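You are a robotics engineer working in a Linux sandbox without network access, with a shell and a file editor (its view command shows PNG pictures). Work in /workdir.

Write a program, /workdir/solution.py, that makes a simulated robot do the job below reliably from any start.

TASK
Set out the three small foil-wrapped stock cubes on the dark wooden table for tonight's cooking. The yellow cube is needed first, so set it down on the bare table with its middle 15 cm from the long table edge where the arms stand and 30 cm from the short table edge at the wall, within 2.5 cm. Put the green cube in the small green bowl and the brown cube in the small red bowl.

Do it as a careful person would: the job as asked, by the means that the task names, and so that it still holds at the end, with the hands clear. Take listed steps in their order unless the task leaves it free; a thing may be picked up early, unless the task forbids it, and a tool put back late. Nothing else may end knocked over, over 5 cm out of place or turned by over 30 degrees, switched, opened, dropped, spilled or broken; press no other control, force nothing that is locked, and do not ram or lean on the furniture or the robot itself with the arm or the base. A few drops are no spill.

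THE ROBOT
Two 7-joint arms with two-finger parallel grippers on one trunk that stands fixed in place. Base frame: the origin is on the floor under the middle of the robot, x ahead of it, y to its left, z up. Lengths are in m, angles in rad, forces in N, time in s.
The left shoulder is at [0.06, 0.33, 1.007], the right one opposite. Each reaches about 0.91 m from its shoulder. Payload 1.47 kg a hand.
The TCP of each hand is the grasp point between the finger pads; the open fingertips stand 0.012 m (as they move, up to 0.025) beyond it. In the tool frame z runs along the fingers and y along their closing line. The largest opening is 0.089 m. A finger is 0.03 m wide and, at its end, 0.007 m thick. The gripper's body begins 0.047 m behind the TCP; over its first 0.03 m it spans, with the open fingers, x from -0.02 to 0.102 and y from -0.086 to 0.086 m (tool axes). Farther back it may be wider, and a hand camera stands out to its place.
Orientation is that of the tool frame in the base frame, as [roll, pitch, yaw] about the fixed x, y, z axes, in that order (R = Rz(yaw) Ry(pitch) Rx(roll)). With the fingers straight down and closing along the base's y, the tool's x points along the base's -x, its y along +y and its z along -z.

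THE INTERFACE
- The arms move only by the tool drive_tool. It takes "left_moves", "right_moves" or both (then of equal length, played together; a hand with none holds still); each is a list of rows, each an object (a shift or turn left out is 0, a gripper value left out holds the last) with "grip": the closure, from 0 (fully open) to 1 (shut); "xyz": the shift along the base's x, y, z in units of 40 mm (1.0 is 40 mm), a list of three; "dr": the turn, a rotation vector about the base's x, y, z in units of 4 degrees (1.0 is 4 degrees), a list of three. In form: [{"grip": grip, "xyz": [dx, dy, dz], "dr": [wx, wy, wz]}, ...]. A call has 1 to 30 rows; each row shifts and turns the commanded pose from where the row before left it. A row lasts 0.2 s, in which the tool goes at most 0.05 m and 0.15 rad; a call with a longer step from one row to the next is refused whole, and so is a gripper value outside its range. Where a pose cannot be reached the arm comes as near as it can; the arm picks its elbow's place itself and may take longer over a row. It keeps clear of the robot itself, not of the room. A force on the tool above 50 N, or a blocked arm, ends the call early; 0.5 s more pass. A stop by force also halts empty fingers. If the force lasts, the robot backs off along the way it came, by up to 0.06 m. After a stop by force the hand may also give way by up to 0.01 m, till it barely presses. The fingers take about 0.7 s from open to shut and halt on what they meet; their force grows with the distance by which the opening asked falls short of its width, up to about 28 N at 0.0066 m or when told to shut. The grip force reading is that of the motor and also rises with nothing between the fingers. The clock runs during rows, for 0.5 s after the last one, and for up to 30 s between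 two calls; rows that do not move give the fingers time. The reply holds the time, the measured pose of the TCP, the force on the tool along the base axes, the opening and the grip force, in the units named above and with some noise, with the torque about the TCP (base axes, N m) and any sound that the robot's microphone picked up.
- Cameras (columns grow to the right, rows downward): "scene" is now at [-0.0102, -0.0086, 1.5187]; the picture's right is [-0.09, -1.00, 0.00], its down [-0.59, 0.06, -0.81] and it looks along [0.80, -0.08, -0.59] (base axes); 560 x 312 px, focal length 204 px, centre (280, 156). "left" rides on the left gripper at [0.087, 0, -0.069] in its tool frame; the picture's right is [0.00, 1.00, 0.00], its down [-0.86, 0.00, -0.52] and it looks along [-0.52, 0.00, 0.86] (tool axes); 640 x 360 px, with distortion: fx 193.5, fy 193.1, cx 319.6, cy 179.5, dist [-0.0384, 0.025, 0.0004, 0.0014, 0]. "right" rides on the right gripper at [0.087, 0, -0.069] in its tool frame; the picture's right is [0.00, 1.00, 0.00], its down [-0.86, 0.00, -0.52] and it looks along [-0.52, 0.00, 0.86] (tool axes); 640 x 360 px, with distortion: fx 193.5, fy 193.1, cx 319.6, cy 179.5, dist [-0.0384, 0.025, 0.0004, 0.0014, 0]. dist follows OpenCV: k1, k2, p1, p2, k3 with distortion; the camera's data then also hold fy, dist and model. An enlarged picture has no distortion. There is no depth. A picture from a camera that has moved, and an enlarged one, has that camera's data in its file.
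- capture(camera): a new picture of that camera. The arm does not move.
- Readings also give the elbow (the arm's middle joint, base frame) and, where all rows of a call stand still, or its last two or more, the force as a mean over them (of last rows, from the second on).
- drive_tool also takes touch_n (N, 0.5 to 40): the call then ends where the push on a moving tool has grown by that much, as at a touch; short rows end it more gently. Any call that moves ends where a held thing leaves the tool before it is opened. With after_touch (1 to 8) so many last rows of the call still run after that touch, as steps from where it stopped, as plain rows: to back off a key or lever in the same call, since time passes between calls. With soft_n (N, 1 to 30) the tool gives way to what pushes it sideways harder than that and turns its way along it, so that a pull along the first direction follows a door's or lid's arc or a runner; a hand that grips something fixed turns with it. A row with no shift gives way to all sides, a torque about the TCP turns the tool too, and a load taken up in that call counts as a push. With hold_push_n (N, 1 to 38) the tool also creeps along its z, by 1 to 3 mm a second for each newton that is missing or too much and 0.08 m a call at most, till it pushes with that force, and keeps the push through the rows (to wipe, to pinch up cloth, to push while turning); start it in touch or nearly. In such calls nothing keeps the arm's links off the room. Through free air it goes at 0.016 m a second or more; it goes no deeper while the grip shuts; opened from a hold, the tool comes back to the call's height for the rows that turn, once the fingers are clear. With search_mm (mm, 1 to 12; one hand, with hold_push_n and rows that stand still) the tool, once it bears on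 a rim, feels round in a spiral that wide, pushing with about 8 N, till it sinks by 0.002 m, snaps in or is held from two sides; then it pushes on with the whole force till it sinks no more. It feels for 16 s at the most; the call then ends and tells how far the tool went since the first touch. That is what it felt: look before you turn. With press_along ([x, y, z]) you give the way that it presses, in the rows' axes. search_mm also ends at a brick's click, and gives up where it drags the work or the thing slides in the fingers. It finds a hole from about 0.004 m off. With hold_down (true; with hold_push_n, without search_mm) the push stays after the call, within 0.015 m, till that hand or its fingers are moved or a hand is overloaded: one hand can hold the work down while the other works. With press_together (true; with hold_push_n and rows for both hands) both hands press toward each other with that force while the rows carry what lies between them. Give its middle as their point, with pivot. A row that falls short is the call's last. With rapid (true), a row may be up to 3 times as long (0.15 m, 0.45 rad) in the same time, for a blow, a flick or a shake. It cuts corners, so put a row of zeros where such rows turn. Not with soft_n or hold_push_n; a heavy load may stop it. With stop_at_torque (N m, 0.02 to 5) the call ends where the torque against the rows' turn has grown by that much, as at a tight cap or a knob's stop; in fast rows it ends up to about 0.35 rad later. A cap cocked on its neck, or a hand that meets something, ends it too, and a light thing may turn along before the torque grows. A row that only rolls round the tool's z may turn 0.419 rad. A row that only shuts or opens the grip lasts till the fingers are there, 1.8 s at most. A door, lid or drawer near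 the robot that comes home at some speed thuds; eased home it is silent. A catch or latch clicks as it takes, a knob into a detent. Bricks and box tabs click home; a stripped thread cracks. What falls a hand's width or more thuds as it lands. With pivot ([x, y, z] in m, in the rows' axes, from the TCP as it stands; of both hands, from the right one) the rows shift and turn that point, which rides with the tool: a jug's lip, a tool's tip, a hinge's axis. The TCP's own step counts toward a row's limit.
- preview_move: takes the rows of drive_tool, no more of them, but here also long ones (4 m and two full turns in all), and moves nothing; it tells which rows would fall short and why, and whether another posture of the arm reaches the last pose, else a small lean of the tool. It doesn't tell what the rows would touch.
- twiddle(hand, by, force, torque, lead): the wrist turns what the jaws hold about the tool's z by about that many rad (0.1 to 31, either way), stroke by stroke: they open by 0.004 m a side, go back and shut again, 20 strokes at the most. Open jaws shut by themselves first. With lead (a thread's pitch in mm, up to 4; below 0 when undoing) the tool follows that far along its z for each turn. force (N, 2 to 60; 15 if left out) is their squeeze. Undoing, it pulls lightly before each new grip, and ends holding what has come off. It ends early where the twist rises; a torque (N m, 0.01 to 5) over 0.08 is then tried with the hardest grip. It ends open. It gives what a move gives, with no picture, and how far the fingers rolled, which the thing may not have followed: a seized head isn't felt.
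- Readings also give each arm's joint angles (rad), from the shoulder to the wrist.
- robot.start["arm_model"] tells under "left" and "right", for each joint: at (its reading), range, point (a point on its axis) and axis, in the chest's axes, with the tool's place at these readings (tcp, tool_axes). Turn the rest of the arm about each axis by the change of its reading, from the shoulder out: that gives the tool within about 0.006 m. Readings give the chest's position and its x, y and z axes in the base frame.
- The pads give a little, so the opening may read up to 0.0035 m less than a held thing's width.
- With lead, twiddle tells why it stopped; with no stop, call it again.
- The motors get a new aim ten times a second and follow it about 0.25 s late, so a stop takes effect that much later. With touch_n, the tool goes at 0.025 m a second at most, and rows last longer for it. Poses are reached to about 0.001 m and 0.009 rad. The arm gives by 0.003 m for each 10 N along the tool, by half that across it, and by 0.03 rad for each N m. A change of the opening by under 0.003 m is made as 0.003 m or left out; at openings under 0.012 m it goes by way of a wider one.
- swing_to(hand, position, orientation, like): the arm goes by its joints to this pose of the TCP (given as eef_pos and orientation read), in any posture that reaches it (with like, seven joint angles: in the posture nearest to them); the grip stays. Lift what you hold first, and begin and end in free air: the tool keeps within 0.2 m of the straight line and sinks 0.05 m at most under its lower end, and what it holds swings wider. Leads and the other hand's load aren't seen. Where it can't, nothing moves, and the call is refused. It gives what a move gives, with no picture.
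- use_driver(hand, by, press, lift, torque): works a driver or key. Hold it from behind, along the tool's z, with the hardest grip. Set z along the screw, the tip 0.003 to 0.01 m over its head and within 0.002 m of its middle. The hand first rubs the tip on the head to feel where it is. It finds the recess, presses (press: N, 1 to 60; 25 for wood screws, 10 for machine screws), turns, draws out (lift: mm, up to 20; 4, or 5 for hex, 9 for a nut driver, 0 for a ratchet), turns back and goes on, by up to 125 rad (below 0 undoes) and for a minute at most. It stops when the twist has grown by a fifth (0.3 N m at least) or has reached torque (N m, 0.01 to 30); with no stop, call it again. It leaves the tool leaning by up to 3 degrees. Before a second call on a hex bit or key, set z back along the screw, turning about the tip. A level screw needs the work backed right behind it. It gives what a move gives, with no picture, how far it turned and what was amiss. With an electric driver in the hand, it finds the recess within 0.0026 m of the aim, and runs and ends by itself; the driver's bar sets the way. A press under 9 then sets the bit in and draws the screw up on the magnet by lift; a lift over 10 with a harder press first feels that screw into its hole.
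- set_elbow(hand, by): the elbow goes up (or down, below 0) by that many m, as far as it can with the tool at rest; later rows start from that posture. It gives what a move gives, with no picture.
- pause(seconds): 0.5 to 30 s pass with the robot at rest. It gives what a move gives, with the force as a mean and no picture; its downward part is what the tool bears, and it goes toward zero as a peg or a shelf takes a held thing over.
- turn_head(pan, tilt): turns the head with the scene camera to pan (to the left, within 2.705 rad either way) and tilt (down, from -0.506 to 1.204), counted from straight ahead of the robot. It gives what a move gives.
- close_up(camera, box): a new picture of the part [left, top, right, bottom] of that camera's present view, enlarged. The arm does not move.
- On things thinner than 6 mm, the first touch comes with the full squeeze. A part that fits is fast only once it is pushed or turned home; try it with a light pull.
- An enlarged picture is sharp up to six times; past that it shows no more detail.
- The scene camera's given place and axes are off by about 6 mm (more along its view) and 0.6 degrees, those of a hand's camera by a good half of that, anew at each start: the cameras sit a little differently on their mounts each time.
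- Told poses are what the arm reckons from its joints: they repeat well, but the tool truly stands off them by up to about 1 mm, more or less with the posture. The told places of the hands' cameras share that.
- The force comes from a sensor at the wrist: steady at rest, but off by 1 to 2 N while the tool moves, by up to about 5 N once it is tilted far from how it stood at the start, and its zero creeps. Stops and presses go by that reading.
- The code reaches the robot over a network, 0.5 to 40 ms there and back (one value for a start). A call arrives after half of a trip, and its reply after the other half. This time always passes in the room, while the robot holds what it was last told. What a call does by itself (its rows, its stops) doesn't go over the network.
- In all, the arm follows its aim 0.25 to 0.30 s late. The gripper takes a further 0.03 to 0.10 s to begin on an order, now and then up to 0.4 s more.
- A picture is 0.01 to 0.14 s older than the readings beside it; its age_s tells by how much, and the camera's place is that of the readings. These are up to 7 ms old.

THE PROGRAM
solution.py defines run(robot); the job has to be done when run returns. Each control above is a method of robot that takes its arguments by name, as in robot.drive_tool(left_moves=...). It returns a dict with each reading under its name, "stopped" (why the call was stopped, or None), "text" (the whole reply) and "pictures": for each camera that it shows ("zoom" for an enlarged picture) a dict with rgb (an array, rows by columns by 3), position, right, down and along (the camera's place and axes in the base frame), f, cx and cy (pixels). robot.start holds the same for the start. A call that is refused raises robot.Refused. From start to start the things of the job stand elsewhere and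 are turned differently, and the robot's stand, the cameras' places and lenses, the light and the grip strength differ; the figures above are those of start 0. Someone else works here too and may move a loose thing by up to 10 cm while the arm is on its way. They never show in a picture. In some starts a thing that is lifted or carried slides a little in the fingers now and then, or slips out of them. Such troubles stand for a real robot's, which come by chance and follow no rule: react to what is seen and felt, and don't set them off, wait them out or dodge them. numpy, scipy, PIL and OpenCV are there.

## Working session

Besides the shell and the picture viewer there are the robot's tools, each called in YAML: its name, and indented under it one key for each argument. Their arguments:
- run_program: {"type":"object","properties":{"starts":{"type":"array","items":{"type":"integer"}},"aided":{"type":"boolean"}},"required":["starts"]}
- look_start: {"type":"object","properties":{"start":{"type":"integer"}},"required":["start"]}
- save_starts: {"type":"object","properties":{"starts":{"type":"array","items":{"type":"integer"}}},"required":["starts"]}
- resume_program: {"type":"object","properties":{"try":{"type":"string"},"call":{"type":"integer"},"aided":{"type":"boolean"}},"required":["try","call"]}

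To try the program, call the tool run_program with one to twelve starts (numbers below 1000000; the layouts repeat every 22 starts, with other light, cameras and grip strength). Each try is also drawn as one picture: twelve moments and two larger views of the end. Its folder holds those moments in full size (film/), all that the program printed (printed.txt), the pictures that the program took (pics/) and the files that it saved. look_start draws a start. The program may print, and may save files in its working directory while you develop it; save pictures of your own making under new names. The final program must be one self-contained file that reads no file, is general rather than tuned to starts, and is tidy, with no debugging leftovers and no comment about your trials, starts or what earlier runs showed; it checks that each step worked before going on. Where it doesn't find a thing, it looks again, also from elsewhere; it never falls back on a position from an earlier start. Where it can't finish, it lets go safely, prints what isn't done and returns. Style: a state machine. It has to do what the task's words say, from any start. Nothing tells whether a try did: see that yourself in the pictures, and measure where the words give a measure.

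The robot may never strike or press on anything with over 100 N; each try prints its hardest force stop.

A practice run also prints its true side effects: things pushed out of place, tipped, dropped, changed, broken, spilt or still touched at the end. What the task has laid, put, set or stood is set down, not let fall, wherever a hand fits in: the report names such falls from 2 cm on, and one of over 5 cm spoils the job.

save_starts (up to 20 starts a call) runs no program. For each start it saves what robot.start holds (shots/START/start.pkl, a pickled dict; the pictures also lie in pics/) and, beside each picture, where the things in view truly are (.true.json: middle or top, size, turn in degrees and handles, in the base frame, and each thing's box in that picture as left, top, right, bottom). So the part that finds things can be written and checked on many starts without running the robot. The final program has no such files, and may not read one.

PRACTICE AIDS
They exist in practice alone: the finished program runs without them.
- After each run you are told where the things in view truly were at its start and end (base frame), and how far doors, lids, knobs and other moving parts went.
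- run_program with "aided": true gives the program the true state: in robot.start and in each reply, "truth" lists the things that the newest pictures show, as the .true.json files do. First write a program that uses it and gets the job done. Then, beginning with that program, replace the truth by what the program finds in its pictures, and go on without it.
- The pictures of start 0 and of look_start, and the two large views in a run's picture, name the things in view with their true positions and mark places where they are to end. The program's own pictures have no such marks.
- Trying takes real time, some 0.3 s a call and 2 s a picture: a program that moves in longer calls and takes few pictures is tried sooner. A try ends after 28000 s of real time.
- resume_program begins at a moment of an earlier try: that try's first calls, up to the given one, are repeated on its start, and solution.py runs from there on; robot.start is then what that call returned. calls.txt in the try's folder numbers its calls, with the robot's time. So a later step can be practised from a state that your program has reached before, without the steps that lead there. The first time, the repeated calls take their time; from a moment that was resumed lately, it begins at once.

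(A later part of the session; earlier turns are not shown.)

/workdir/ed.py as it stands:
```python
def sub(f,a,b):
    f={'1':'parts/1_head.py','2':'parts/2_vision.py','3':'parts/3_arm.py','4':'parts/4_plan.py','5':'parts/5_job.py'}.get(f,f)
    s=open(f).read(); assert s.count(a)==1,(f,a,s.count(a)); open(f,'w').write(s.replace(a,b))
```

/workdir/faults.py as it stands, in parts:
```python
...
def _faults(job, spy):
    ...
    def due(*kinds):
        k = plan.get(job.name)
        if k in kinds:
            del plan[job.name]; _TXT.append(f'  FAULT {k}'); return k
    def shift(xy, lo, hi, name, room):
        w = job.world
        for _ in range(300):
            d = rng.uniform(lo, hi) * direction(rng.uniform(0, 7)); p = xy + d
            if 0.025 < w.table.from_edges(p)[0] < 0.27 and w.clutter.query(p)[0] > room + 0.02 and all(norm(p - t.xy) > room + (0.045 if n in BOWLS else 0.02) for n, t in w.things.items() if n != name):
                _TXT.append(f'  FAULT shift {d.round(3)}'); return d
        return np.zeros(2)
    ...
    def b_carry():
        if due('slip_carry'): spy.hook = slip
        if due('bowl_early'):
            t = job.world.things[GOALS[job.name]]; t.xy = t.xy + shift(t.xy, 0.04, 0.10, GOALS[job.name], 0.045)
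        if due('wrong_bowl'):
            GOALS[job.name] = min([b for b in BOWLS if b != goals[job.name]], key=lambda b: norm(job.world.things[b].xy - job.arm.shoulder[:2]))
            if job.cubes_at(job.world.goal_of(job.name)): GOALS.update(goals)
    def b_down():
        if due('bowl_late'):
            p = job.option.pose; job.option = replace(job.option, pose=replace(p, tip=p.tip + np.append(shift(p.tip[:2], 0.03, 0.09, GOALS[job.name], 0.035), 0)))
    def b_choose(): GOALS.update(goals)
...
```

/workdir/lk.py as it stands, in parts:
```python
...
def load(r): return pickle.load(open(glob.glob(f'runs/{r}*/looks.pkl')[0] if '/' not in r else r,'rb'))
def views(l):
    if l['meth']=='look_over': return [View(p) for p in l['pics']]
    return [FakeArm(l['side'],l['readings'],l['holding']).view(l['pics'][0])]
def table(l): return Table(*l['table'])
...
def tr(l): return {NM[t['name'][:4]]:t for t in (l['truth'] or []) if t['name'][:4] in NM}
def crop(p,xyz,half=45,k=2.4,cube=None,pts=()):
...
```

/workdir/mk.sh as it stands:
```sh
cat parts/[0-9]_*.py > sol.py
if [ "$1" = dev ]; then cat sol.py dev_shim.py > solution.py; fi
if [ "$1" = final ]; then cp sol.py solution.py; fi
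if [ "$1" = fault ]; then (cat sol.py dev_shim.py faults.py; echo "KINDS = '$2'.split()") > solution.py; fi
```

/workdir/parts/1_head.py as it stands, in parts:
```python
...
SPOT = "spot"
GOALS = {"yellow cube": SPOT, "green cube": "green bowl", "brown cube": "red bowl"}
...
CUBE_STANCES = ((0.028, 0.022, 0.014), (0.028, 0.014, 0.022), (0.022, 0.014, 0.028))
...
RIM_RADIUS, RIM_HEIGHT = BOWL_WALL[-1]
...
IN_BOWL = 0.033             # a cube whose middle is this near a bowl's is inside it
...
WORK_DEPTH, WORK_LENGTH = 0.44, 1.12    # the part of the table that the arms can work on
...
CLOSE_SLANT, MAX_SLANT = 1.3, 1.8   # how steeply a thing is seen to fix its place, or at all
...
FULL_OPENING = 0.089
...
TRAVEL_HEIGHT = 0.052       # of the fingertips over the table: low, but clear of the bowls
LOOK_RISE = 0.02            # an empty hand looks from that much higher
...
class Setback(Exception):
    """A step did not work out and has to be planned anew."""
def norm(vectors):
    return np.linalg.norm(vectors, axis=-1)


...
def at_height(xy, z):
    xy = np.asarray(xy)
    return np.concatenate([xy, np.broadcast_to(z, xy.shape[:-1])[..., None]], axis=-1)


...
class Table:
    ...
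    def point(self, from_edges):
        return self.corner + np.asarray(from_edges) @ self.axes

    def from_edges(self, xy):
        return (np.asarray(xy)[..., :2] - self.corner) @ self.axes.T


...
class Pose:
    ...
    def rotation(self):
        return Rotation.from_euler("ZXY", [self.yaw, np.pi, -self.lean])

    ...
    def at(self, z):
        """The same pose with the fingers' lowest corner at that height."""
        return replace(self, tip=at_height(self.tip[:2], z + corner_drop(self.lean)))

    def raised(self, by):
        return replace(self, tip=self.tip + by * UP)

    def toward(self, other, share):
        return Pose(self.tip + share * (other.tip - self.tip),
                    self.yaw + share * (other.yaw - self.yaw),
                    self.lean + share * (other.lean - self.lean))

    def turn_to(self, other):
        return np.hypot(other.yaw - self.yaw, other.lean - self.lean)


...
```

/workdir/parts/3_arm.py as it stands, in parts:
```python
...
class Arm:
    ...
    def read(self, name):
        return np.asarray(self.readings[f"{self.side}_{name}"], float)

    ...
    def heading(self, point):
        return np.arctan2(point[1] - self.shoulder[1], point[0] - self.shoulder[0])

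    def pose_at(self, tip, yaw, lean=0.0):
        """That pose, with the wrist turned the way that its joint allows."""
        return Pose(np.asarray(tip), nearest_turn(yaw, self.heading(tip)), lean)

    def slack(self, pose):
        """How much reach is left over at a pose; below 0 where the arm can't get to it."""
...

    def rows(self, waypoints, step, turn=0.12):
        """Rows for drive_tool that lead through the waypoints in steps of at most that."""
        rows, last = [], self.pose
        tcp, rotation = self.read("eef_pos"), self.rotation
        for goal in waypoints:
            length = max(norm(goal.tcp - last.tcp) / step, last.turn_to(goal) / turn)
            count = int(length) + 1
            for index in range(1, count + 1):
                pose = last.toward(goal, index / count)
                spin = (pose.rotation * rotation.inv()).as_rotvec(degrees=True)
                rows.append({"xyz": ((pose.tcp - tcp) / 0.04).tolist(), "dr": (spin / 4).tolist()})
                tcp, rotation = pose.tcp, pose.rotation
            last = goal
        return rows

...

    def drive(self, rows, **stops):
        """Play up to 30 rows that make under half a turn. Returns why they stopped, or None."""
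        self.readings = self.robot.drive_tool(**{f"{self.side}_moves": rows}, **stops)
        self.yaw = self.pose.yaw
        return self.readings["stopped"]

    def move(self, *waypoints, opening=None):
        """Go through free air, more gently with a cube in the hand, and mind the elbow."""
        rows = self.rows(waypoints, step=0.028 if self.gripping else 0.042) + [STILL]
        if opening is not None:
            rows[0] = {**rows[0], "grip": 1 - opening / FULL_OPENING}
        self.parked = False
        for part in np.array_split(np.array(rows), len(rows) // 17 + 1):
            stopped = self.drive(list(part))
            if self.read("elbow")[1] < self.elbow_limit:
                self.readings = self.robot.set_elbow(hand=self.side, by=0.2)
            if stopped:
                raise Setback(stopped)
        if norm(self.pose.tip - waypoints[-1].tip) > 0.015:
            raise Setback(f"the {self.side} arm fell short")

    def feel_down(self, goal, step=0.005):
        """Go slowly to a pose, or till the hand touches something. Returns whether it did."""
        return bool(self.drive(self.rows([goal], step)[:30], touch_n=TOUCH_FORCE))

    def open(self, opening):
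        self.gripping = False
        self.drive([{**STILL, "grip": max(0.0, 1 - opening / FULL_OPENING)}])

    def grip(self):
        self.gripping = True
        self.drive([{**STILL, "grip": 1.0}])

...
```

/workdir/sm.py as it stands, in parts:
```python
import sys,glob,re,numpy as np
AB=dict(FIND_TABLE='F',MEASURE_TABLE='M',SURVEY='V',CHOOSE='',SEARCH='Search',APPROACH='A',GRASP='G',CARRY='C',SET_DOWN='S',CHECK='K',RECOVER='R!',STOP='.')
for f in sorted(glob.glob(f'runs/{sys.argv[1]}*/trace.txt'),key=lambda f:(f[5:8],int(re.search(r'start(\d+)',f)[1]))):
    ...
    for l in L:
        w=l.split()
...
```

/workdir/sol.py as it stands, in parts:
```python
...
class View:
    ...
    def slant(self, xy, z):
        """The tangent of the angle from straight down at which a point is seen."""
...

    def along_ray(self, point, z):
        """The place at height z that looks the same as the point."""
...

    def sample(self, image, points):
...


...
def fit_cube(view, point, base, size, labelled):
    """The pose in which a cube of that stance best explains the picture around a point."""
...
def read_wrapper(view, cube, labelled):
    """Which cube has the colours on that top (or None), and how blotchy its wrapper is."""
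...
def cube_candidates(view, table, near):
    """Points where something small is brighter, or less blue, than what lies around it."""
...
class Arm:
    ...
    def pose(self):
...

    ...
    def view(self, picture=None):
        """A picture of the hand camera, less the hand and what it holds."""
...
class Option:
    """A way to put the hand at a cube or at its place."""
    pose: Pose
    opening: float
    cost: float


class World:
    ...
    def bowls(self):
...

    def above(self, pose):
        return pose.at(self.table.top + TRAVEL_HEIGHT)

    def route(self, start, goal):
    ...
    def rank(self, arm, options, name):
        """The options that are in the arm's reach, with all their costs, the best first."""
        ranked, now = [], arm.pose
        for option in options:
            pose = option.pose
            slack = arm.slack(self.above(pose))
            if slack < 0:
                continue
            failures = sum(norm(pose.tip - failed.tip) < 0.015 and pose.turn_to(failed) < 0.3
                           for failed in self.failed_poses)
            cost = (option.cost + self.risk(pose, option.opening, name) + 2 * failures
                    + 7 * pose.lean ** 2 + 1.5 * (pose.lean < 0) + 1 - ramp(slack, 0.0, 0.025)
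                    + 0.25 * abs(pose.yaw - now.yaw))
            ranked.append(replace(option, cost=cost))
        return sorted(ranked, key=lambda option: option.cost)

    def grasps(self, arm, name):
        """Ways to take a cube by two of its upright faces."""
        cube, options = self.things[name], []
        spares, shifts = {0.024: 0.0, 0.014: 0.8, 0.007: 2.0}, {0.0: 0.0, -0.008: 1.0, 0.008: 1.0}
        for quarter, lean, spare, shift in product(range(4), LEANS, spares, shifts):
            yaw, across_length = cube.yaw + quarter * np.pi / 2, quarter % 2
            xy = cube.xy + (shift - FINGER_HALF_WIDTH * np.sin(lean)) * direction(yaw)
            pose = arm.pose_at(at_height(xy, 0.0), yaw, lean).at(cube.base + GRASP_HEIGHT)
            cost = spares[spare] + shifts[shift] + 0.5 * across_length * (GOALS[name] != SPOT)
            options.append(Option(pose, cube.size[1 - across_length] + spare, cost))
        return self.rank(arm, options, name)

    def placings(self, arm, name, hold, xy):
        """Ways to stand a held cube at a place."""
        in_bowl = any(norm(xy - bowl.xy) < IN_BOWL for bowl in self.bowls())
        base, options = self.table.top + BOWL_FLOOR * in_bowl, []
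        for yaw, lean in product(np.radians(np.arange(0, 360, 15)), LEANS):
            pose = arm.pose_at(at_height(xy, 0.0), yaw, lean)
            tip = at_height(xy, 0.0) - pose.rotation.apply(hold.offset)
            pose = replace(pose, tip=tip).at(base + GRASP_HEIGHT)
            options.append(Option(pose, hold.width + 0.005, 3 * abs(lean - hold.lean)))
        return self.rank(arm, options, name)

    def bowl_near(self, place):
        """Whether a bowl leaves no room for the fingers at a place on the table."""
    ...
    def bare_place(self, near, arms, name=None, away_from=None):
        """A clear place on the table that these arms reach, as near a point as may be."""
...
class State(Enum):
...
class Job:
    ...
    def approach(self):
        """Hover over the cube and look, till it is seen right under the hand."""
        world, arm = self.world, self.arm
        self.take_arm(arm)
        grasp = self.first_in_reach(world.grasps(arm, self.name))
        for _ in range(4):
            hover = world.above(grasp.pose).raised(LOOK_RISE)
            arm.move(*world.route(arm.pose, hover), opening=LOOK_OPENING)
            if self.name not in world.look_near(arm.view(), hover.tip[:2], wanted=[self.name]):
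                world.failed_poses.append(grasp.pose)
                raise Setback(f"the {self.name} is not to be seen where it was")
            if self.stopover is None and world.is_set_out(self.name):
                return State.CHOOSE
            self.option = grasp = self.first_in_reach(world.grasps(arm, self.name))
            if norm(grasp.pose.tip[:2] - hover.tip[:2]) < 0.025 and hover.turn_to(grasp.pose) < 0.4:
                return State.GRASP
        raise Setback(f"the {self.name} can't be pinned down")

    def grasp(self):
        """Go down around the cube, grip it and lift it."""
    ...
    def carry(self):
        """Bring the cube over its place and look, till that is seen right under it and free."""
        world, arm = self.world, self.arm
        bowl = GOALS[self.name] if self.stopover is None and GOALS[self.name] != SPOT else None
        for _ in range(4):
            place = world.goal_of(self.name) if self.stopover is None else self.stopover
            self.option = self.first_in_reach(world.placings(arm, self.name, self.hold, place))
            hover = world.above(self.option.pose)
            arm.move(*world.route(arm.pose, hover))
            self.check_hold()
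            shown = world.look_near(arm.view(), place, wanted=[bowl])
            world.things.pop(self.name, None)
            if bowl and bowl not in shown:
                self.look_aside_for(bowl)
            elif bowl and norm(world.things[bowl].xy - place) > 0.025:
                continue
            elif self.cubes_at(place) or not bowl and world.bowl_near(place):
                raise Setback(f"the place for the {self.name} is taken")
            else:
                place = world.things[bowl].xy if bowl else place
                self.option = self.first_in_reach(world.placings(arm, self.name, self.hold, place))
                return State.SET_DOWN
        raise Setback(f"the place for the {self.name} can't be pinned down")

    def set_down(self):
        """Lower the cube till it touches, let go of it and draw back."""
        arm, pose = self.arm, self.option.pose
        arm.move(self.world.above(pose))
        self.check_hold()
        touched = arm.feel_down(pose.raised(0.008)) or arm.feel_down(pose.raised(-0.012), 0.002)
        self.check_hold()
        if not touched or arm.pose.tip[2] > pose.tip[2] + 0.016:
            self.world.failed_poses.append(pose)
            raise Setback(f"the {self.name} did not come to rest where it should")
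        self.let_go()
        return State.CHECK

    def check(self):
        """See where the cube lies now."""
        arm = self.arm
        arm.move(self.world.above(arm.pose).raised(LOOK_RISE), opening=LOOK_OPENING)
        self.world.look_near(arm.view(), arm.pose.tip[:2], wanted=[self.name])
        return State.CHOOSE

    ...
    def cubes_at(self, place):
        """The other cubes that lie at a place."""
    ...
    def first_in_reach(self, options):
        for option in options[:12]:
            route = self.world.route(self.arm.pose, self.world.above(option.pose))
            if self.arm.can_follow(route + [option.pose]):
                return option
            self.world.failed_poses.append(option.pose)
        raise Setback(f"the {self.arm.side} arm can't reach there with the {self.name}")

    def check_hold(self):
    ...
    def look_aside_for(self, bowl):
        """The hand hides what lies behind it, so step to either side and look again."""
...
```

View /workdir/pics/e6.png

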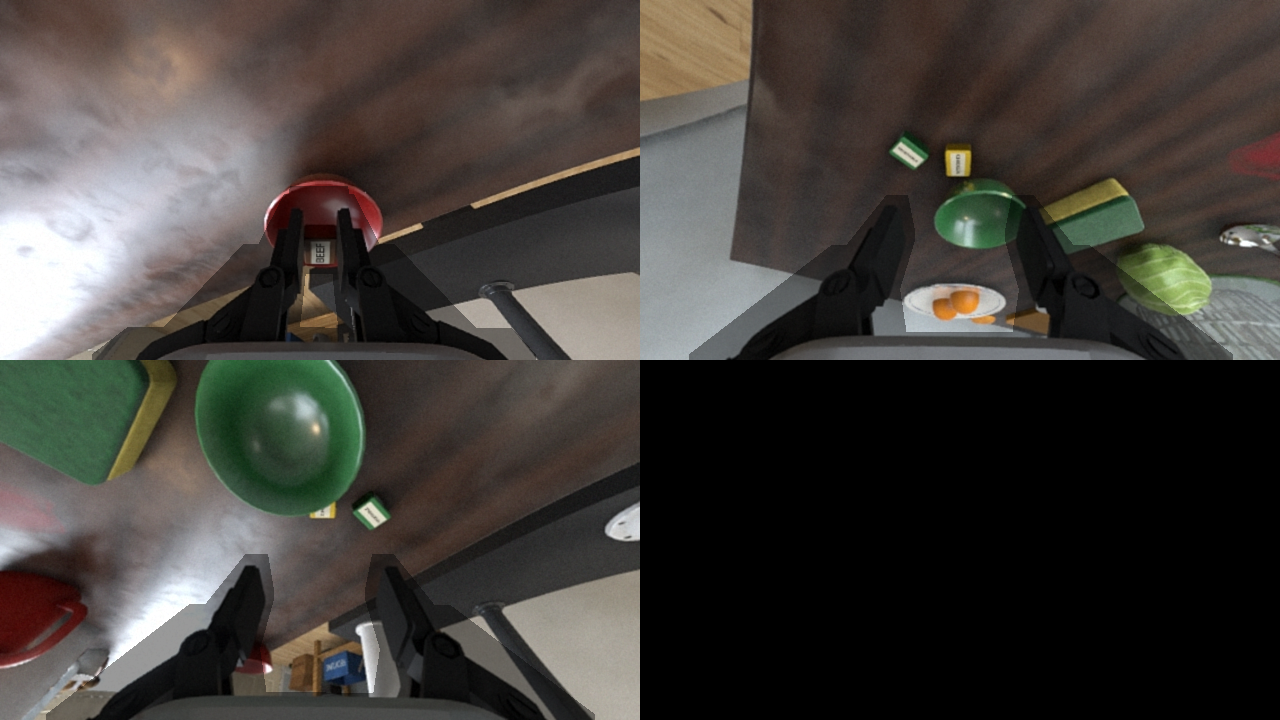

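```bash
cd /workdir && python3 - <<'E'
from ed import sub
sub('2','''    filled = cv2.blur(np.nan_to_num(view.sample(colour, at_height(cells, rim_z))), (17, 17))
    filled *= view.slant(cells, table.top) < MAX_SLANT
''','''    at_rim = view.sample(colour, at_height(cells, rim_z))
    seen = cv2.blur(1.0 - np.isnan(at_rim), (17, 17))
    filled = (cv2.blur(np.nan_to_num(at_rim), (17, 17)) / np.sqrt(seen + 0.1)).astype(np.float32)
    filled *= view.slant(cells, table.top) < MAX_SLANT
''')
sub('1','''WRIST_TURN =''','''HAND_CAMERA = (0.087, 0.0, -0.069)          # its place in the tool frame
WRIST_TURN =''')
sub('4','''    def route(self''','''    def hidden_from(self, pose, cube):
        """Whether a bowl's rim hides a cube from a hand that looks from over that pose."""
        hover = self.above(pose).raised(LOOK_RISE)
        sight = hover.tcp + hover.rotation.apply(HAND_CAMERA) - at_height(cube.xy, cube.base)
        at_rim_height = cube.xy + sight[:2] * (RIM_HEIGHT - cube.size[2]) / sight[2]
        return any(norm(at_rim_height - bowl.xy) < RIM_RADIUS + 0.006 for bowl in self.bowls()
                   if norm(cube.xy - bowl.xy) > IN_BOWL)

    def route(self''')
sub('4','''            cost = spares[spare] + shifts[shift] + 0.5 * across_length * (GOALS[name] != SPOT)
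''','''            cost = (spares[spare] + shifts[shift] + 4 * self.hidden_from(pose, cube)
                    + 0.5 * across_length * (GOALS[name] != SPOT))
''')
sub('5','''                self.look_aside_for(bowl)
            elif bowl and norm(world.things[bowl].xy - place) > 0.025:
                continue
            elif self.cubes_at(place) or not bowl and world.bowl_near(place):
                raise Setback(f"the place for the {self.name} is taken")
            else:
                place = world.things[bowl].xy if bowl else place
                self.option = self.first_in_reach(world.placings(arm, self.name, self.hold, place))
                return State.SET_DOWN
''','''                self.look_aside_for(bowl)
            expected, place = place, world.things[bowl].xy if bowl else place
            if norm(place - expected) < 0.025:
                if self.cubes_at(place) or not bowl and world.bowl_near(place):
                    raise Setback(f"the place for the {self.name} is taken")
                self.option = self.first_in_reach(world.placings(arm, self.name, self.hold, place))
                return State.SET_DOWN
''')
sub('5','np.arange(0.15, WORK_LENGTH, 0.2), (0.12, 0.22)','np.arange(0.14, WORK_LENGTH, 0.13), (0.11, 0.22)')
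sub('5','within=0.15','within=0.085')
E
sh mk.sh fault "bowl_late wrong_bowl"; python3 t3.py "016_start0,92,red bowl"; python3 vt4.py
```

```text
Thing(xy=array([0.532, 0.209]), base=np.float64(0.9104000020741387), score=0.3609549082242525, yaw=0.0, size=(), seen_close=False)
green bowl over 80 [0.193 0.526 0.611 0.64 ] false 46 [(0.43, np.float64(0.302)), (0.43, np.float64(0.302)), (0.41, np.float64(0.301)), (0.4, np.float64(0.302))]
green bowl under 46 [0.518 0.549 0.678 0.717] false 0 []
green bowl aside 29 [0.454 0.499 0.568 0.622] false 0 []
green bowl far 111 [0.316 0.404 0.434 0.507] false 35 [(0.54, np.float64(0.018)), (0.54, np.float64(0.012)), (0.52, np.float64(0.014)), (0.44, np.float64(0.108))]
red bowl over 84 [0.486 0.5   0.528 0.579] false 46 [(0.18, np.float64(0.108)), (0.18, np.float64(0.108)), (0.16, np.float64(0.163)), (0.16, np.float64(0.28))]
red bowl under 90 [0.361 0.502 0.573 0.628] false 0 []
red bowl aside 14 [0.418 0.443 0.565 0.594] false 0 []
red bowl far 30 [0.13  0.156 0.443 0.527] false 50 [(0.48, np.float64(0.013)), (0.47, np.float64(0.252)), (0.43, np.float64(0.014)), (0.42, np.float64(0.012))]
```

run_program:
  starts: [6,7,8,9,10,11]
  aided: true

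```text
start 6: the program ran to its end; ended at 189 s after 148 calls; force stops 0; side effects: none; picture: runs/017_start6/film.png
truly, at the start (base frame, m): chicken stock cube middle [0.589, 0.031, 0.917], turned 168.0 degrees; edge of the table top [0.59, -0.15, 0.91], turned 180.0 degrees; vegetable stock cube middle [0.535, 0.009, 0.917], turned -140.0 degrees; bowl top [0.498, -0.099, 0.916], turned 29.0 degrees; beef stock cube middle [0.713, 0.108, 0.917], turned -170.0 degrees; bowl top [0.63, 0.374, 0.916], turned -175.0 degrees; prep bowl middle [0.498, -0.099, 0.931], turned 29.0 degrees
truly, at the end (base frame, m): chicken stock cube middle [0.597, -0.155, 0.917], turned 164.0 degrees; edge of the table top [0.59, -0.15, 0.91], turned 180.0 degrees; vegetable stock cube middle [0.492, -0.089, 0.923], turned -132.0 degrees; bowl top [0.5, -0.096, 0.916], turned 29.0 degrees; beef stock cube middle [0.624, 0.369, 0.923], turned -120.0 degrees; bowl top [0.627, 0.373, 0.916], turned -177.0 degrees; prep bowl middle [0.5, -0.096, 0.931], turned 29.0 degrees; prep bowl middle [0.627, 0.373, 0.931], turned -177.0 degrees; orange half middle [0.85, -0.363, 0.932], turned -180.0 degrees; fruit plate middle [0.85, -0.33, 0.918], turned -154.0 degrees; orange half middle [0.85, -0.298, 0.932], turned -180.0 degrees
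FAULTS {'y': 'wrong_bowl', 'g': 'bowl_late', 'b': 'bowl_late'}
SET_DOWN: the brown cube did not come to rest where it should
Done: the yellow cube is on its spot.
Done: the green cube is in the green bowl.
Done: the brown cube is in the red bowl.

start 7: the program ran to its end; ended at 158 s after 126 calls; force stops 0; side effects: none; picture: runs/017_start7/film.png
truly, at the start (base frame, m): chicken stock cube middle [0.58, -0.004, 0.917], turned 158.0 degrees; edge of the table top [0.59, -0.2, 0.91], turned 180.0 degrees; vegetable stock cube middle [0.533, -0.031, 0.917], turned 76.0 degrees; bowl top [0.639, -0.084, 0.916], turned -4.0 degrees; beef stock cube middle [0.511, 0.148, 0.917], turned -86.0 degrees; bowl top [0.495, 0.237, 0.916], turned 101.0 degrees; prep bowl middle [0.495, 0.237, 0.931], turned 101.0 degrees; prep bowl middle [0.639, -0.084, 0.931], turned -4.0 degrees
truly, at the end (base frame, m): chicken stock cube middle [0.603, -0.2, 0.917], turned 165.0 degrees; edge of the table top [0.59, -0.2, 0.91], turned 180.0 degrees; vegetable stock cube middle [0.64, -0.081, 0.923], turned 75.0 degrees; bowl top [0.639, -0.084, 0.916], turned -4.0 degrees; beef stock cube middle [0.494, 0.233, 0.923], turned -92.0 degrees; bowl top [0.495, 0.235, 0.916], turned 100.0 degrees; prep bowl middle [0.495, 0.235, 0.931], turned 100.0 degrees; orange half middle [0.85, -0.413, 0.932], turned -180.0 degrees; prep bowl middle [0.639, -0.084, 0.931], turned -4.0 degrees; orange half middle [0.85, -0.348, 0.932], turned -180.0 degrees; fruit plate middle [0.85, -0.38, 0.918], turned -154.0 degrees; dark roast coffee pod middle [0.74, 0.51, 0.932], turned 180.0 degrees; sponge middle [0.77, -0.05, 0.926]
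truly, parts that move: twine drawer slides from 0 (shut) to 98 (open) mm: 0 at the start, 0 to 0 on the way, 0 at the end
FAULTS {'y': 'wrong_bowl', 'g': 'bowl_late', 'b': 'wrong_bowl'}
SET_DOWN: the green cube did not come to rest where it should
Done: the yellow cube is on its spot.
Done: the green cube is in the green bowl.
Done: the brown cube is in the red bowl.

start 8: the program ran to its end; ended at 180 s after 140 calls; force stops 0; side effects: none; picture: runs/017_start8/film.png
truly, at the start (base frame, m): chicken stock cube middle [0.665, -0.073, 0.917], turned 88.0 degrees; edge of the table top [0.64, -0.2, 0.91], turned 180.0 degrees; vegetable stock cube middle [0.54, -0.097, 0.917], turned -155.0 degrees; bowl top [0.711, 0.08, 0.916], turned -19.0 degrees; beef stock cube middle [0.542, 0.069, 0.917], turned 59.0 degrees; bowl top [0.625, 0.3, 0.916], turned 122.0 degrees; prep bowl middle [0.625, 0.3, 0.931], turned 122.0 degrees; prep bowl middle [0.711, 0.08, 0.931], turned -19.0 degrees
truly, at the end (base frame, m): chicken stock cube middle [0.647, -0.199, 0.917], turned 165.0 degrees; edge of the table top [0.64, -0.2, 0.91], turned 180.0 degrees; vegetable stock cube middle [0.707, 0.078, 0.923], turned -179.0 degrees; bowl top [0.711, 0.08, 0.916], turned -19.0 degrees; beef stock cube middle [0.622, 0.293, 0.923], turned 57.0 degrees; bowl top [0.625, 0.3, 0.916], turned 122.0 degrees; orange half middle [0.9, -0.413, 0.932], turned -180.0 degrees; prep bowl middle [0.625, 0.3, 0.931], turned 122.0 degrees; orange half middle [0.9, -0.348, 0.932], turned -180.0 degrees; fruit plate middle [0.9, -0.38, 0.918], turned -154.0 degrees
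truly, parts that move: twine drawer slides from 0 (shut) to 98 (open) mm: 0 at the start, 0 to 0 on the way, 0 at the end
FAULTS {'y': 'wrong_bowl', 'g': 'bowl_late', 'b': 'bowl_late'}
Done: the yellow cube is on its spot.
Done: the green cube is in the green bowl.
Done: the brown cube is in the red bowl.

start 9: the program ran to its end; ended at 152 s after 112 calls; force stops 0; side effects: none; picture: runs/017_start9/film.png
truly, at the start (base frame, m): chicken stock cube middle [0.619, 0.008, 0.917], turned 68.0 degrees; edge of the table top [0.64, -0.2, 0.91], turned 180.0 degrees; vegetable stock cube middle [0.515, -0.158, 0.917], turned -128.0 degrees; bowl top [0.714, 0.017, 0.916], turned -73.0 degrees; beef stock cube middle [0.553, 0.055, 0.917], turned 140.0 degrees; bowl top [0.561, 0.261, 0.916], turned -92.0 degrees; prep bowl middle [0.561, 0.261, 0.931], turned -92.0 degrees
truly, at the end (base frame, m): chicken stock cube middle [0.649, -0.204, 0.917], turned 75.0 degrees; edge of the table top [0.64, -0.2, 0.91], turned 180.0 degrees; vegetable stock cube middle [0.717, 0.019, 0.923], turned 4.0 degrees; beef stock cube middle [0.563, 0.259, 0.923], turned 134.0 degrees; bowl top [0.562, 0.26, 0.916], turned -92.0 degrees; prep bowl middle [0.562, 0.26, 0.931], turned -92.0 degrees; orange half middle [0.9, -0.413, 0.932], turned -180.0 degrees; fruit plate middle [0.9, -0.38, 0.918], turned -154.0 degrees; orange half middle [0.9, -0.348, 0.932], turned -180.0 degrees
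truly, parts that move: ceiling light switch rocker turns from -7 (shut) to 7 (open) degrees: 7 at the start, 7 to 7 on the way, 7 at the end
FAULTS {'y': 'wrong_bowl', 'g': 'bowl_late', 'b': 'wrong_bowl'}
SET_DOWN: the right arm fell short
SURVEY: the right arm fell short
SURVEY: the right arm fell short
SURVEY: the right arm fell short
SURVEY: the right arm fell short
SURVEY: the right arm fell short
Done: the yellow cube is on its spot.
Done: the green cube is in the green bowl.
Done: the brown cube is in the red bowl.

start 10: the program ran to its end; ended at 166 s after 120 calls; force stops 0; side effects: none; picture: runs/017_start10/film.png
truly, at the start (base frame, m): chicken stock cube middle [0.467, 0.056, 0.917], turned -126.0 degrees; edge of the table top [0.59, -0.2, 0.91], turned 180.0 degrees; vegetable stock cube middle [0.521, -0.09, 0.917], turned 67.0 degrees; bowl top [0.765, -0.166, 0.916], turned 169.0 degrees; beef stock cube middle [0.479, 0.166, 0.917], turned -83.0 degrees; bowl top [0.62, -0.011, 0.916], turned -169.0 degrees; prep bowl middle [0.62, -0.011, 0.931], turned -169.0 degrees
truly, at the end (base frame, m): chicken stock cube middle [0.6, -0.198, 0.917], turned -121.0 degrees; edge of the table top [0.59, -0.2, 0.91], turned 180.0 degrees; vegetable stock cube middle [0.766, -0.166, 0.923], turned 32.0 degrees; bowl top [0.763, -0.168, 0.916], turned 170.0 degrees; beef stock cube middle [0.617, -0.014, 0.923], turned -149.0 degrees; bowl top [0.619, -0.01, 0.916], turned -166.0 degrees; orange half middle [0.85, -0.413, 0.932], turned -180.0 degrees; prep bowl middle [0.763, -0.168, 0.931], turned 170.0 degrees; orange half middle [0.85, -0.348, 0.932], turned -180.0 degrees; fruit plate middle [0.85, -0.38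, 0.918], turned -154.0 degrees; prep bowl middle [0.619, -0.01, 0.931], turned -166.0 degrees; dark roast coffee pod middle [0.74, 0.51, 0.932], turned 180.0 degrees
truly, parts that move: twine drawer slides from 0 (shut) to 98 (open) mm: 0 at the start, 0 to 0 on the way, 0 at the end
FAULTS {'y': 'wrong_bowl', 'g': 'bowl_late', 'b': 'wrong_bowl'}
Done: the yellow cube is on its spot.
Done: the green cube is in the green bowl.
Done: the brown cube is in the red bowl.

start 11: the program ran to its end; ended at 205 s after 150 calls; force stops 0; side effects: none; picture: runs/017_start11/film.png
truly, at the start (base frame, m): chicken stock cube middle [0.564, -0.084, 0.917], turned 17.0 degrees; edge of the table top [0.59, -0.25, 0.91], turned 180.0 degrees; vegetable stock cube middle [0.522, -0.219, 0.917], turned 171.0 degrees; bowl top [0.66, -0.07, 0.916], turned 180.0 degrees; beef stock cube middle [0.573, 0.064, 0.917], turned 52.0 degrees; bowl top [0.51, 0.224, 0.916], turned -179.0 degrees; prep bowl middle [0.51, 0.224, 0.931], turned -179.0 degrees; prep bowl middle [0.66, -0.07, 0.931], turned 180.0 degrees
truly, at the end (base frame, m): chicken stock cube middle [0.601, -0.246, 0.917], turned 45.0 degrees; edge of the table top [0.59, -0.25, 0.91], turned 180.0 degrees; vegetable stock cube middle [0.658, -0.065, 0.923], turned -15.0 degrees; bowl top [0.659, -0.067, 0.916], turned -178.0 degrees; beef stock cube middle [0.504, 0.22, 0.923], turned 45.0 degrees; bowl top [0.506, 0.221, 0.916], turned 180.0 degrees; prep bowl middle [0.506, 0.221, 0.931], turned 180.0 degrees; orange half middle [0.85, -0.463, 0.932], turned -180.0 degrees; orange half middle [0.85, -0.398, 0.932], turned -180.0 degrees; fruit plate middle [0.85, -0.43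, 0.918], turned -154.0 degrees; prep bowl middle [0.659, -0.067, 0.931], turned -178.0 degrees; dark roast coffee pod middle [0.74, 0.46, 0.932], turned 180.0 degrees; sponge middle [0.77, -0.1, 0.926]
FAULTS {'y': 'wrong_bowl', 'g': 'wrong_bowl', 'b': 'bowl_late'}
SET_DOWN: the brown cube did not come to rest where it should
Done: the yellow cube is on its spot.
Done: the green cube is in the green bowl.
Done: the brown cube is in the red bowl.
```

```bash
cd /workdir && python3 sm.py 017 | grep -v '^  '; grep -B8 -A34 'FAULT bowl_late' runs/017_start9/trace.txt | cut -c1-170 | grep -v -e capture -e close_up -e RECOVER -e ^SURVEY
```

```text
017_start6 FMV yr:A'GC'SK' yr:A'GC'SK' gl:A'GC'SK' gr:A'GC'SK' bl:A'GC'SR!C'SK' bl:A'GC'SK'V. | elbow 0.11 
017_start7 FMV yr:A'GC'SK' yr:A'GC'SK' gr:A'GC'SR!C'SK' gr:A'GC'SK' bl:A'GC'SK'V. | elbow 0.15 
017_start8 FMV yr:A'GC'SK' yr:A'GC'SK' gl:A'GC'SK' gl:A'GC'SK' bl:A'GC'SK' bl:A'GC'SK'V. | elbow 0.17 
017_start9 FMV yr:A'GC'SK' yr:A'GC'SK' gr:A'GC'SR!VR!VR!VR!VR!VR!V bl:A'GC'SK'V yr:A'. | elbow 0.18 
017_start10 FMV yr:A'GC'SK' yr:A'GC'SK' gr:A'GC'SK' gr:A'GC'SK' bl:A'GC'SK'V. | elbow 0.12 
017_start11 FMV yr:A'GC'SK' yr:A'GC'SK' gr:A'GC'SK' gl:A'GC'SK' bl:A'GC'SR!C'SK' bl:A'GC'SK'V. | elbow 0.12 
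  #61 t=80.6 r n=1 g=[1.0]  [0.5145, -0.1616, 0.9383] [-180.   -0.   52.] w=0.022 F=[-0.4, -0.2, -0.1] el=-0.29  
  #62 t=81.8 r n=3 g=[]  [0.5145, -0.1608, 0.9868] [180.  -0.  52.] w=0.022 F=[-0.2, -0.1, -0.4] el=-0.30  
CARRY green cube right None
  #64 t=84.9 r n=12 g=[]  [0.5899, -0.0507, 0.9904] [-180.   14.  126.] w=0.022 F=[-0.3, -0.1, -0.2] el=-0.20  
  #65 t=87.8 r n=12 g=[]  [0.7086, 0.0213, 0.9908] [-180.   24.  180.] w=0.022 F=[0.1, 0.0, 0.1] el=-0.18  
    look_near 1.1s: gb [0.711 0.019] s=0.64 e=3
    option [0.713 0.019 0.923] yaw 180 lean 17 open 0.027 cost 3.97
  FAULT bowl_late
  FAULT shift [0.033 0.021]
SET_DOWN green cube right None
  #68 t=90.2 r n=3 g=[]  [0.7273, 0.0342, 0.9905] [180.  19. 180.] w=0.022 F=[-0.1, -0.4, 0.1] el=-0.18  
  #69 t=91.5 r n=8 g=[] T [0.7298, 0.0364, 0.9769] [-180.   19.  180.] w=0.022 F=[-0.5, -0.3, 0.3] el=-0.18  
  #70 t=95.3 r n=22 g=[] T [0.7344, 0.0384, 0.9528] [ 180.   18. -180.] w=0.022 F=[-0.1, -0.7, 2.5] el=-0.18 stopped in row 16 (right hand): the force on the tool changed
  #71 t=96.2 r n=2 g=[]  [0.7348, 0.0379, 0.9527] [ 180.   18. -180.] w=0.022 F=[0.5, 0.1, 2.5] el=-0.18  
  #72 t=97.2 r n=1 g=[0.67]  [0.7337, 0.0379, 0.9525] [ 180.   18. -180.] w=0.0287 F=[0.3, -0.7, 3.4] el=-0.18  
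  #73 t=98.0 r n=2 g=[]  [0.7337, 0.0379, 0.9525] [ 180.   18. -180.] w=0.0287 F=[0.2, -0.8, 3.5] el=-0.18  
  SETBACK the right arm fell short
  #74 t=98.9 r n=16 g=[]  [0.7324, 0.0361, 0.9593] [ 180.   18. -180.] w=0.0287 F=[-0.4, -0.7, 0.1] el=-0.18  
  SETBACK the right arm fell short
  #75 t=99.7 r n=16 g=[]  [0.7314, 0.0363, 0.9644] [ 180.   18. -180.] w=0.0287 F=[-0.3, -0.8, 0.5] el=-0.18  
  SETBACK the right arm fell short
  #76 t=100.6 r n=16 g=[]  [0.7293, 0.035, 0.9733] [ 180.   18. -180.] w=0.0287 F=[-0.1, -0.3, 1.1] el=-0.18  
  SETBACK the right arm fell short
  #77 t=101.5 r n=16 g=[]  [0.7272, 0.034, 0.9797] [ 180.   18. -180.] w=0.0287 F=[-0.1, -0.4, 0.3] el=-0.18  
  SETBACK the right arm fell short
  #78 t=102.3 r n=16 g=[]  [0.7261, 0.0329, 0.9836] [ 180.   18. -180.] w=0.0287 F=[0.1, -0.2, -0.5] el=-0.18  
  SETBACK the right arm fell short
  #79 t=106.3 r n=15 g=[]  [0.5612, -0.4056, 1.0454] [-180.    0.  135.] w=0.0287 F=[-0.2, -0.8, -0.2] el=-0.33  
```

```bash
cd /workdir && python3 - <<'E'
from ed import sub
s=open('parts/3_arm.py').read()
a=s.index('    def rows(self'); b=s.index('    def drive(self')
s=s[:a]+'''    def path(self, waypoints, step, turn=0.12):
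        """Poses that lead from here through the waypoints in steps of at most that."""
        poses = []
        for start, goal in zip([self.pose, *waypoints], waypoints):
            count = int(max(norm(goal.tcp - start.tcp) / step, start.turn_to(goal) / turn)) + 1
            poses += [start.toward(goal, (index + 1) / count) for index in range(count)]
        return poses

    def rows(self, path):
        """The rows for drive_tool that follow a path."""
        rows, tcp, rotation = [], self.read("eef_pos"), self.rotation
        for pose in path:
            spin = (pose.rotation * rotation.inv()).as_rotvec(degrees=True)
            rows.append({"xyz": ((pose.tcp - tcp) / 0.04).tolist(), "dr": (spin / 4).tolist()})
            tcp, rotation = pose.tcp, pose.rotation
        return rows

    def can_follow(self, waypoints):
        rows = self.rows(self.path(waypoints, step=0.15, turn=0.6))
        reply = self.robot.preview_move(**{f"{self.side}_moves": rows})
        return "every row is in reach" in reply["text"]

'''+s[b:]
a=s.index('        rows = self.rows(waypoints, step=0.028'); b=s.index('    def feel_down')
s=s[:a]+'''        path = self.path([*waypoints, waypoints[-1]], step=0.028 if self.gripping else 0.042)
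        rows = self.rows(path)
        if opening is not None:
            rows[0]["grip"] = 1 - opening / FULL_OPENING
        self.parked = False
        for part in np.array_split(np.arange(len(rows)), len(rows) // 17 + 1):
            stopped = self.drive([rows[index] for index in part])
            if self.read("elbow")[1] < self.elbow_limit:
                self.readings = self.robot.set_elbow(hand=self.side, by=0.2)
            if stopped or norm(self.pose.tip - path[part[-1]].tip) > 0.015:
                raise Setback(stopped or f"the {self.side} arm fell short")

'''+s[b:]
s=s.replace('self.drive(self.rows([goal], step)[:30], touch_n','self.drive(self.rows(self.path([goal], step)[:30]), touch_n')
open('parts/3_arm.py','w').write(s)
sub('4','''    pose: Pose
    opening: float
    cost: float
''','''    pose: Pose
    hover: Pose                 # where the hand looks from before it goes down
    opening: float
    cost: float
''')
sub('4','''    def above(self, pose):
        return pose.at(self.table.top + TRAVEL_HEIGHT)
''','''    def above(self, pose, rise=0.0):
        """The same pose at the height for travel, or that much higher."""
        return pose.at(self.table.top + TRAVEL_HEIGHT + rise)
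''')
sub('4','''    def hidden_from(self, pose, cube):
        """Whether a bowl's rim hides a cube from a hand that looks from over that pose."""
        hover = self.above(pose).raised(LOOK_RISE)
''','''    def hidden_from(self, hover, cube):
        """Whether a bowl's rim hides a cube from the camera of a hand at that pose."""
''')
sub('4','slack = arm.slack(self.above(pose))','slack = arm.slack(option.hover)')
sub('4','''            cost = (spares[spare] + shifts[shift] + 4 * self.hidden_from(pose, cube)''','''            hover = self.above(pose, LOOK_RISE)
            cost = (spares[spare] + shifts[shift] + 4 * self.hidden_from(hover, cube)''')
sub('4','Option(pose, cube.size[1 - across_length] + spare, cost)','Option(pose, hover, cube.size[1 - across_length] + spare, cost)')
sub('4','''            options.append(Option(pose, hold.width + 0.005, 3 * abs(lean - hold.lean)))''','''            cost = 3 * abs(lean - hold.lean)
            options.append(Option(pose, self.above(pose), hold.width + 0.005, cost))''')
sub('5','hover = world.above(grasp.pose).raised(LOOK_RISE)','hover = grasp.hover')
sub('5','''            hover = world.above(self.option.pose)
            arm.move(*world.route(arm.pose, hover))
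''','''            arm.move(*world.route(arm.pose, self.option.hover))
''')
sub('5','''        arm.move(self.world.above(pose))
        self.check_hold()''','''        arm.move(self.option.hover)
        self.check_hold()''')
sub('5','self.world.above(arm.pose).raised(LOOK_RISE), opening','self.world.above(arm.pose, LOOK_RISE), opening')
sub('5','self.world.route(self.arm.pose, self.world.above(option.pose))','self.world.route(self.arm.pose, option.hover)')
sub('faults.py','''        if due('slip_carry'): spy.hook = slip
''','''        if due('slip_carry'): spy.hook = slip
        if due('tumble'):
            a, w = job.arm, job.world
            xy = w.bare_place(w.table.point((0.08, w.table.from_edges(a.pose.tip)[1])), [a], job.name)
            p = a.pose_at(at_height(xy, w.table.top + 0.07), a.heading(xy), 0.0); q = replace(p, lean=np.radians(-58))
            a.move(p, q, q.raised(-0.045)); a.open(0.045); a.move(q); a.grip(); a.move(p)
''')
s=open('faults.py').read()
s=s.replace("p = job.option.pose; job.option = replace(job.option, pose=replace(p, tip=p.tip + np.append(shift(p.tip[:2], 0.03, 0.09, GOALS[job.name], 0.035), 0)))","p = job.option.pose; p = replace(p, tip=p.tip + np.append(shift(p.tip[:2], 0.03, 0.09, GOALS[job.name], 0.035), 0))\n            if job.arm.slack(job.world.above(p)) > 0: job.option = replace(job.option, pose=p, hover=job.world.above(p))")
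open('faults.py','w').write(s)
E
sh mk.sh fault "tumble"; python3 -c "import solution"
```

```text
(no output)
```

run_program:
  starts: [12,13,14,15]
  aided: true

```text
start 12: the program ran to its end; ended at 245 s after 158 calls; force stops 0; side effects: none; picture: runs/018_start12/film.png
truly, at the start (base frame, m): chicken stock cube middle [0.539, 0.083, 0.917], turned 108.0 degrees; edge of the table top [0.59, -0.2, 0.91], turned 180.0 degrees; vegetable stock cube middle [0.466, 0.015, 0.917], turned -48.0 degrees; bowl top [0.651, 0.014, 0.916], turned 34.0 degrees; beef stock cube middle [0.667, 0.235, 0.917], turned -123.0 degrees; bowl top [0.586, 0.247, 0.916], turned -95.0 degrees; prep bowl middle [0.586, 0.247, 0.931], turned -95.0 degrees; prep bowl middle [0.651, 0.014, 0.931], turned 34.0 degrees
truly, at the end (base frame, m): chicken stock cube middle [0.598, -0.198, 0.917], turned 45.0 degrees; edge of the table top [0.59, -0.2, 0.91], turned 180.0 degrees; vegetable stock cube middle [0.645, 0.011, 0.923], turned -161.0 degrees; bowl top [0.649, 0.012, 0.916], turned 36.0 degrees; beef stock cube middle [0.501, 0.162, 0.921], turned -112.0 degrees; bowl top [0.586, 0.247, 0.916], turned -95.0 degrees; prep bowl middle [0.586, 0.247, 0.931], turned -95.0 degrees; orange half middle [0.85, -0.413, 0.932], turned -180.0 degrees; orange half middle [0.85, -0.348, 0.932], turned -180.0 degrees; fruit plate middle [0.85, -0.38, 0.918], turned -154.0 degrees; dark roast coffee pod middle [0.74, 0.51, 0.932], turned 180.0 degrees; prep bowl middle [0.649, 0.012, 0.931], turned 36.0 degrees; sponge middle [0.77, -0.05, 0.926]
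truly, parts that move: nutcracker lever turns from 0 (shut) to 85 (open) degrees: 85 at the start, 85 to 85 on the way, 85 at the end
FAULTS {'y': 'tumble', 'g': 'tumble', 'b': 'tumble'}
CARRY: the yellow cube slipped out of the fingers
CARRY: the green cube slipped out of the fingers
CARRY: the brown cube slipped out of the fingers
Done: the yellow cube is on its spot.
Done: the green cube is in the green bowl.
NOT DONE: the brown cube is not known to be in the red bowl: the brown cube is nowhere to be seen.

start 13: the program ran to its end; ended at 247 s after 168 calls; force stops 0; side effects: none; picture: runs/018_start13/film.png
truly, at the start (base frame, m): chicken stock cube middle [0.496, 0.066, 0.917], turned -173.0 degrees; edge of the table top [0.59, -0.2, 0.91], turned -180.0 degrees; vegetable stock cube middle [0.568, 0.051, 0.917], turned -102.0 degrees; bowl top [0.609, -0.055, 0.916], turned -39.0 degrees; beef stock cube middle [0.577, 0.257, 0.917], turned 120.0 degrees; bowl top [0.582, 0.138, 0.916], turned -17.0 degrees; prep bowl middle [0.582, 0.138, 0.931], turned -17.0 degrees; prep bowl middle [0.609, -0.055, 0.931], turned -39.0 degrees
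truly, at the end (base frame, m): chicken stock cube middle [0.599, -0.201, 0.921], turned 120.0 degrees; edge of the table top [0.59, -0.2, 0.91], turned -180.0 degrees; vegetable stock cube middle [0.612, -0.051, 0.923], turned -135.0 degrees; bowl top [0.609, -0.055, 0.916], turned -39.0 degrees; beef stock cube middle [0.587, 0.137, 0.923], turned 165.0 degrees; bowl top [0.583, 0.138, 0.916], turned -17.0 degrees; orange half middle [0.85, -0.413, 0.932], turned -180.0 degrees; orange half middle [0.85, -0.347, 0.932], turned -180.0 degrees; fruit plate middle [0.85, -0.38, 0.918], turned -154.0 degrees; prep bowl middle [0.609, -0.055, 0.931], turned -39.0 degrees; prep bowl middle [0.583, 0.138, 0.931], turned -17.0 degrees; dark roast coffee pod middle [0.74, 0.51, 0.932], turned 180.0 degrees
FAULTS {'y': 'tumble', 'g': 'tumble', 'b': 'tumble'}
CARRY: the yellow cube slipped out of the fingers
CARRY: the green cube slipped out of the fingers
CARRY: the brown cube slipped out of the fingers
Done: the yellow cube is on its spot.
Done: the green cube is in the green bowl.
Done: the brown cube is in the red bowl.

start 14: the program ran to its end; ended at 241 s after 160 calls; force stops 0; side effects: none; picture: runs/018_start14/film.png
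truly, at the start (base frame, m): chicken stock cube middle [0.488, 0.113, 0.917], turned -162.0 degrees; edge of the table top [0.59, -0.2, 0.91], turned 180.0 degrees; vegetable stock cube middle [0.537, 0.05, 0.917], turned -171.0 degrees; bowl top [0.654, -0.106, 0.916], turned -5.0 degrees; beef stock cube middle [0.584, 0.243, 0.917], turned -4.0 degrees; bowl top [0.647, 0.156, 0.916], turned 122.0 degrees; prep bowl middle [0.647, 0.156, 0.931], turned 122.0 degrees
truly, at the end (base frame, m): chicken stock cube middle [0.602, -0.203, 0.921], turned 135.0 degrees; edge of the table top [0.59, -0.2, 0.91], turned 180.0 degrees; vegetable stock cube middle [0.656, -0.102, 0.923], turned -105.0 degrees; bowl top [0.654, -0.106, 0.916], turned -5.0 degrees; beef stock cube middle [0.649, 0.149, 0.923], turned -16.0 degrees; bowl top [0.648, 0.153, 0.916], turned 121.0 degrees; prep bowl middle [0.654, -0.106, 0.931], turned -5.0 degrees; orange half middle [0.85, -0.413, 0.932], turned -180.0 degrees; orange half middle [0.85, -0.348, 0.932], turned -180.0 degrees; fruit plate middle [0.85, -0.38, 0.918], turned -154.0 degrees; dark roast coffee pod middle [0.74, 0.51, 0.932], turned 180.0 degrees; prep bowl middle [0.648, 0.153, 0.931], turned 121.0 degrees
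FAULTS {'y': 'tumble', 'g': 'tumble', 'b': 'tumble'}
CARRY: the yellow cube slipped out of the fingers
APPROACH: the yellow cube is not to be seen where it was
CARRY: the green cube slipped out of the fingers
CARRY: the brown cube slipped out of the fingers
Done: the yellow cube is on its spot.
Done: the green cube is in the green bowl.
Done: the brown cube is in the red bowl.

start 15: the program ran to its end; ended at 201 s after 144 calls; force stops 0; side effects: none; picture: runs/018_start15/film.png
truly, at the start (base frame, m): chicken stock cube middle [0.471, 0.009, 0.917], turned -138.0 degrees; edge of the table top [0.59, -0.25, 0.91], turned 180.0 degrees; vegetable stock cube middle [0.494, -0.155, 0.917], turned -173.0 degrees; bowl top [0.581, -0.153, 0.916], turned 65.0 degrees; beef stock cube middle [0.541, 0.052, 0.917], turned -113.0 degrees; bowl top [0.496, 0.16, 0.916], turned -166.0 degrees; prep bowl middle [0.581, -0.153, 0.931], turned 65.0 degrees; prep bowl middle [0.496, 0.16, 0.931], turned -166.0 degrees
truly, at the end (base frame, m): chicken stock cube middle [0.598, -0.25, 0.917], turned 120.0 degrees; edge of the table top [0.59, -0.25, 0.91], turned 180.0 degrees; vegetable stock cube middle [0.588, -0.152, 0.923], turned -166.0 degrees; bowl top [0.583, -0.153, 0.916], turned 63.0 degrees; beef stock cube middle [0.501, 0.16, 0.923], turned -29.0 degrees; bowl top [0.497, 0.16, 0.916], turned -165.0 degrees; prep bowl middle [0.583, -0.153, 0.931], turned 63.0 degrees; orange half middle [0.85, -0.463, 0.932], turned -180.0 degrees; orange half middle [0.85, -0.398, 0.932], turned -180.0 degrees; fruit plate middle [0.85, -0.43, 0.918], turned -154.0 degrees; prep bowl middle [0.497, 0.16, 0.931], turned -165.0 degrees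; dark roast coffee pod middle [0.74, 0.46, 0.932], turned 180.0 degrees
FAULTS {'y': 'tumble', 'g': 'tumble', 'b': 'tumble'}
CARRY: the yellow cube slipped out of the fingers
CARRY: the green cube slipped out of the fingers
CARRY: the brown cube slipped out of the fingers
Done: the yellow cube is on its spot.
Done: the green cube is in the green bowl.
Done: the brown cube is in the red bowl.
```

```bash
cd /workdir && python3 sm.py 018 | grep -v '^  '; cat > t4.py <<'E'
from lk import *
from PIL import Image
ims=[]
for run in ['018_start12','018_start13','018_start14','018_start15']:
  for l in load(run):
    T=table(l); near=l['args'][0][0] if l['meth']=='look_near' else None
    for n,t in tr(l).items():
        c=np.array(t['centre'])
        if 0.919<c[2]<0.9215 or (c[2]>0.9235 and c[2]<0.925):
          for v in views(l):
            if np.isnan(v.sample(v.tone,c[None])).any() or (near is not None and norm(near-c[:2])>0.15): continue
            cand=[p for p in cube_candidates(v,T,near) if norm(v.along_ray(p,c[2]+0.005)-c[:2])<0.03]
            res=[]
            for p in cand:
                for size in CUBE_STANCES:
                    f=fit_cube(v,p,T.top,size,False); nm,b=read_wrapper(v,f,False); res.append((f.score,b,nm,f))
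            best=max(res,key=lambda r:r[0],default=None)
            im=crop(v.camera,c,half=28,k=2.8,cube=best and best[3],pts=cand)
            txt=f"{run[-2:]} {l['n']} "+(f"{best[0]:.2f} b{best[1]:.2f} {str(best[2])[0]}" if best else 'nocand')
            cv2.putText(im,txt,(2,12),0,0.38,(255,255,0),1); ims.append(im)
print(len(ims))
while len(ims)%8: ims.append(ims[0]*0)
Image.fromarray(np.vstack([np.hstack(ims[i:i+8]) for i in range(0,len(ims),8)])).save('pics/e6.png')
E
python3 t4.py
```

```text
018_start12 FMV yr:A'GCR!V yr:A'GC'SK' gl:A'GCR!V gl:A'GC'SK' bl:A'GCR!VSearch''''''''''''''''. | elbow 0.15 
018_start13 FMV yr:A'GCR!V yr:A'GC'SK' gr:A'GCR!VSearch''' gr:A'GC'SK' bl:A'GCR!VSearch''' bl:A'GC'SK'VSearch'''. | elbow 0.13 
018_start14 FMV yr:A'GCR!V yr:A'R!V yr:A'GC'SK' gr:A'GCR!V gr:A'GC'SK' bl:A'GCR!VSearch''' bl:A'GC'SK'V. | elbow 0.15 
018_start15 FMV yr:A'GCR!V yr:A'GC'SK' gr:A'GCR!V gr:A'GC'SK' bl:A'GCR!V bl:A'GC'SK'V. | elbow 0.17 
24
```

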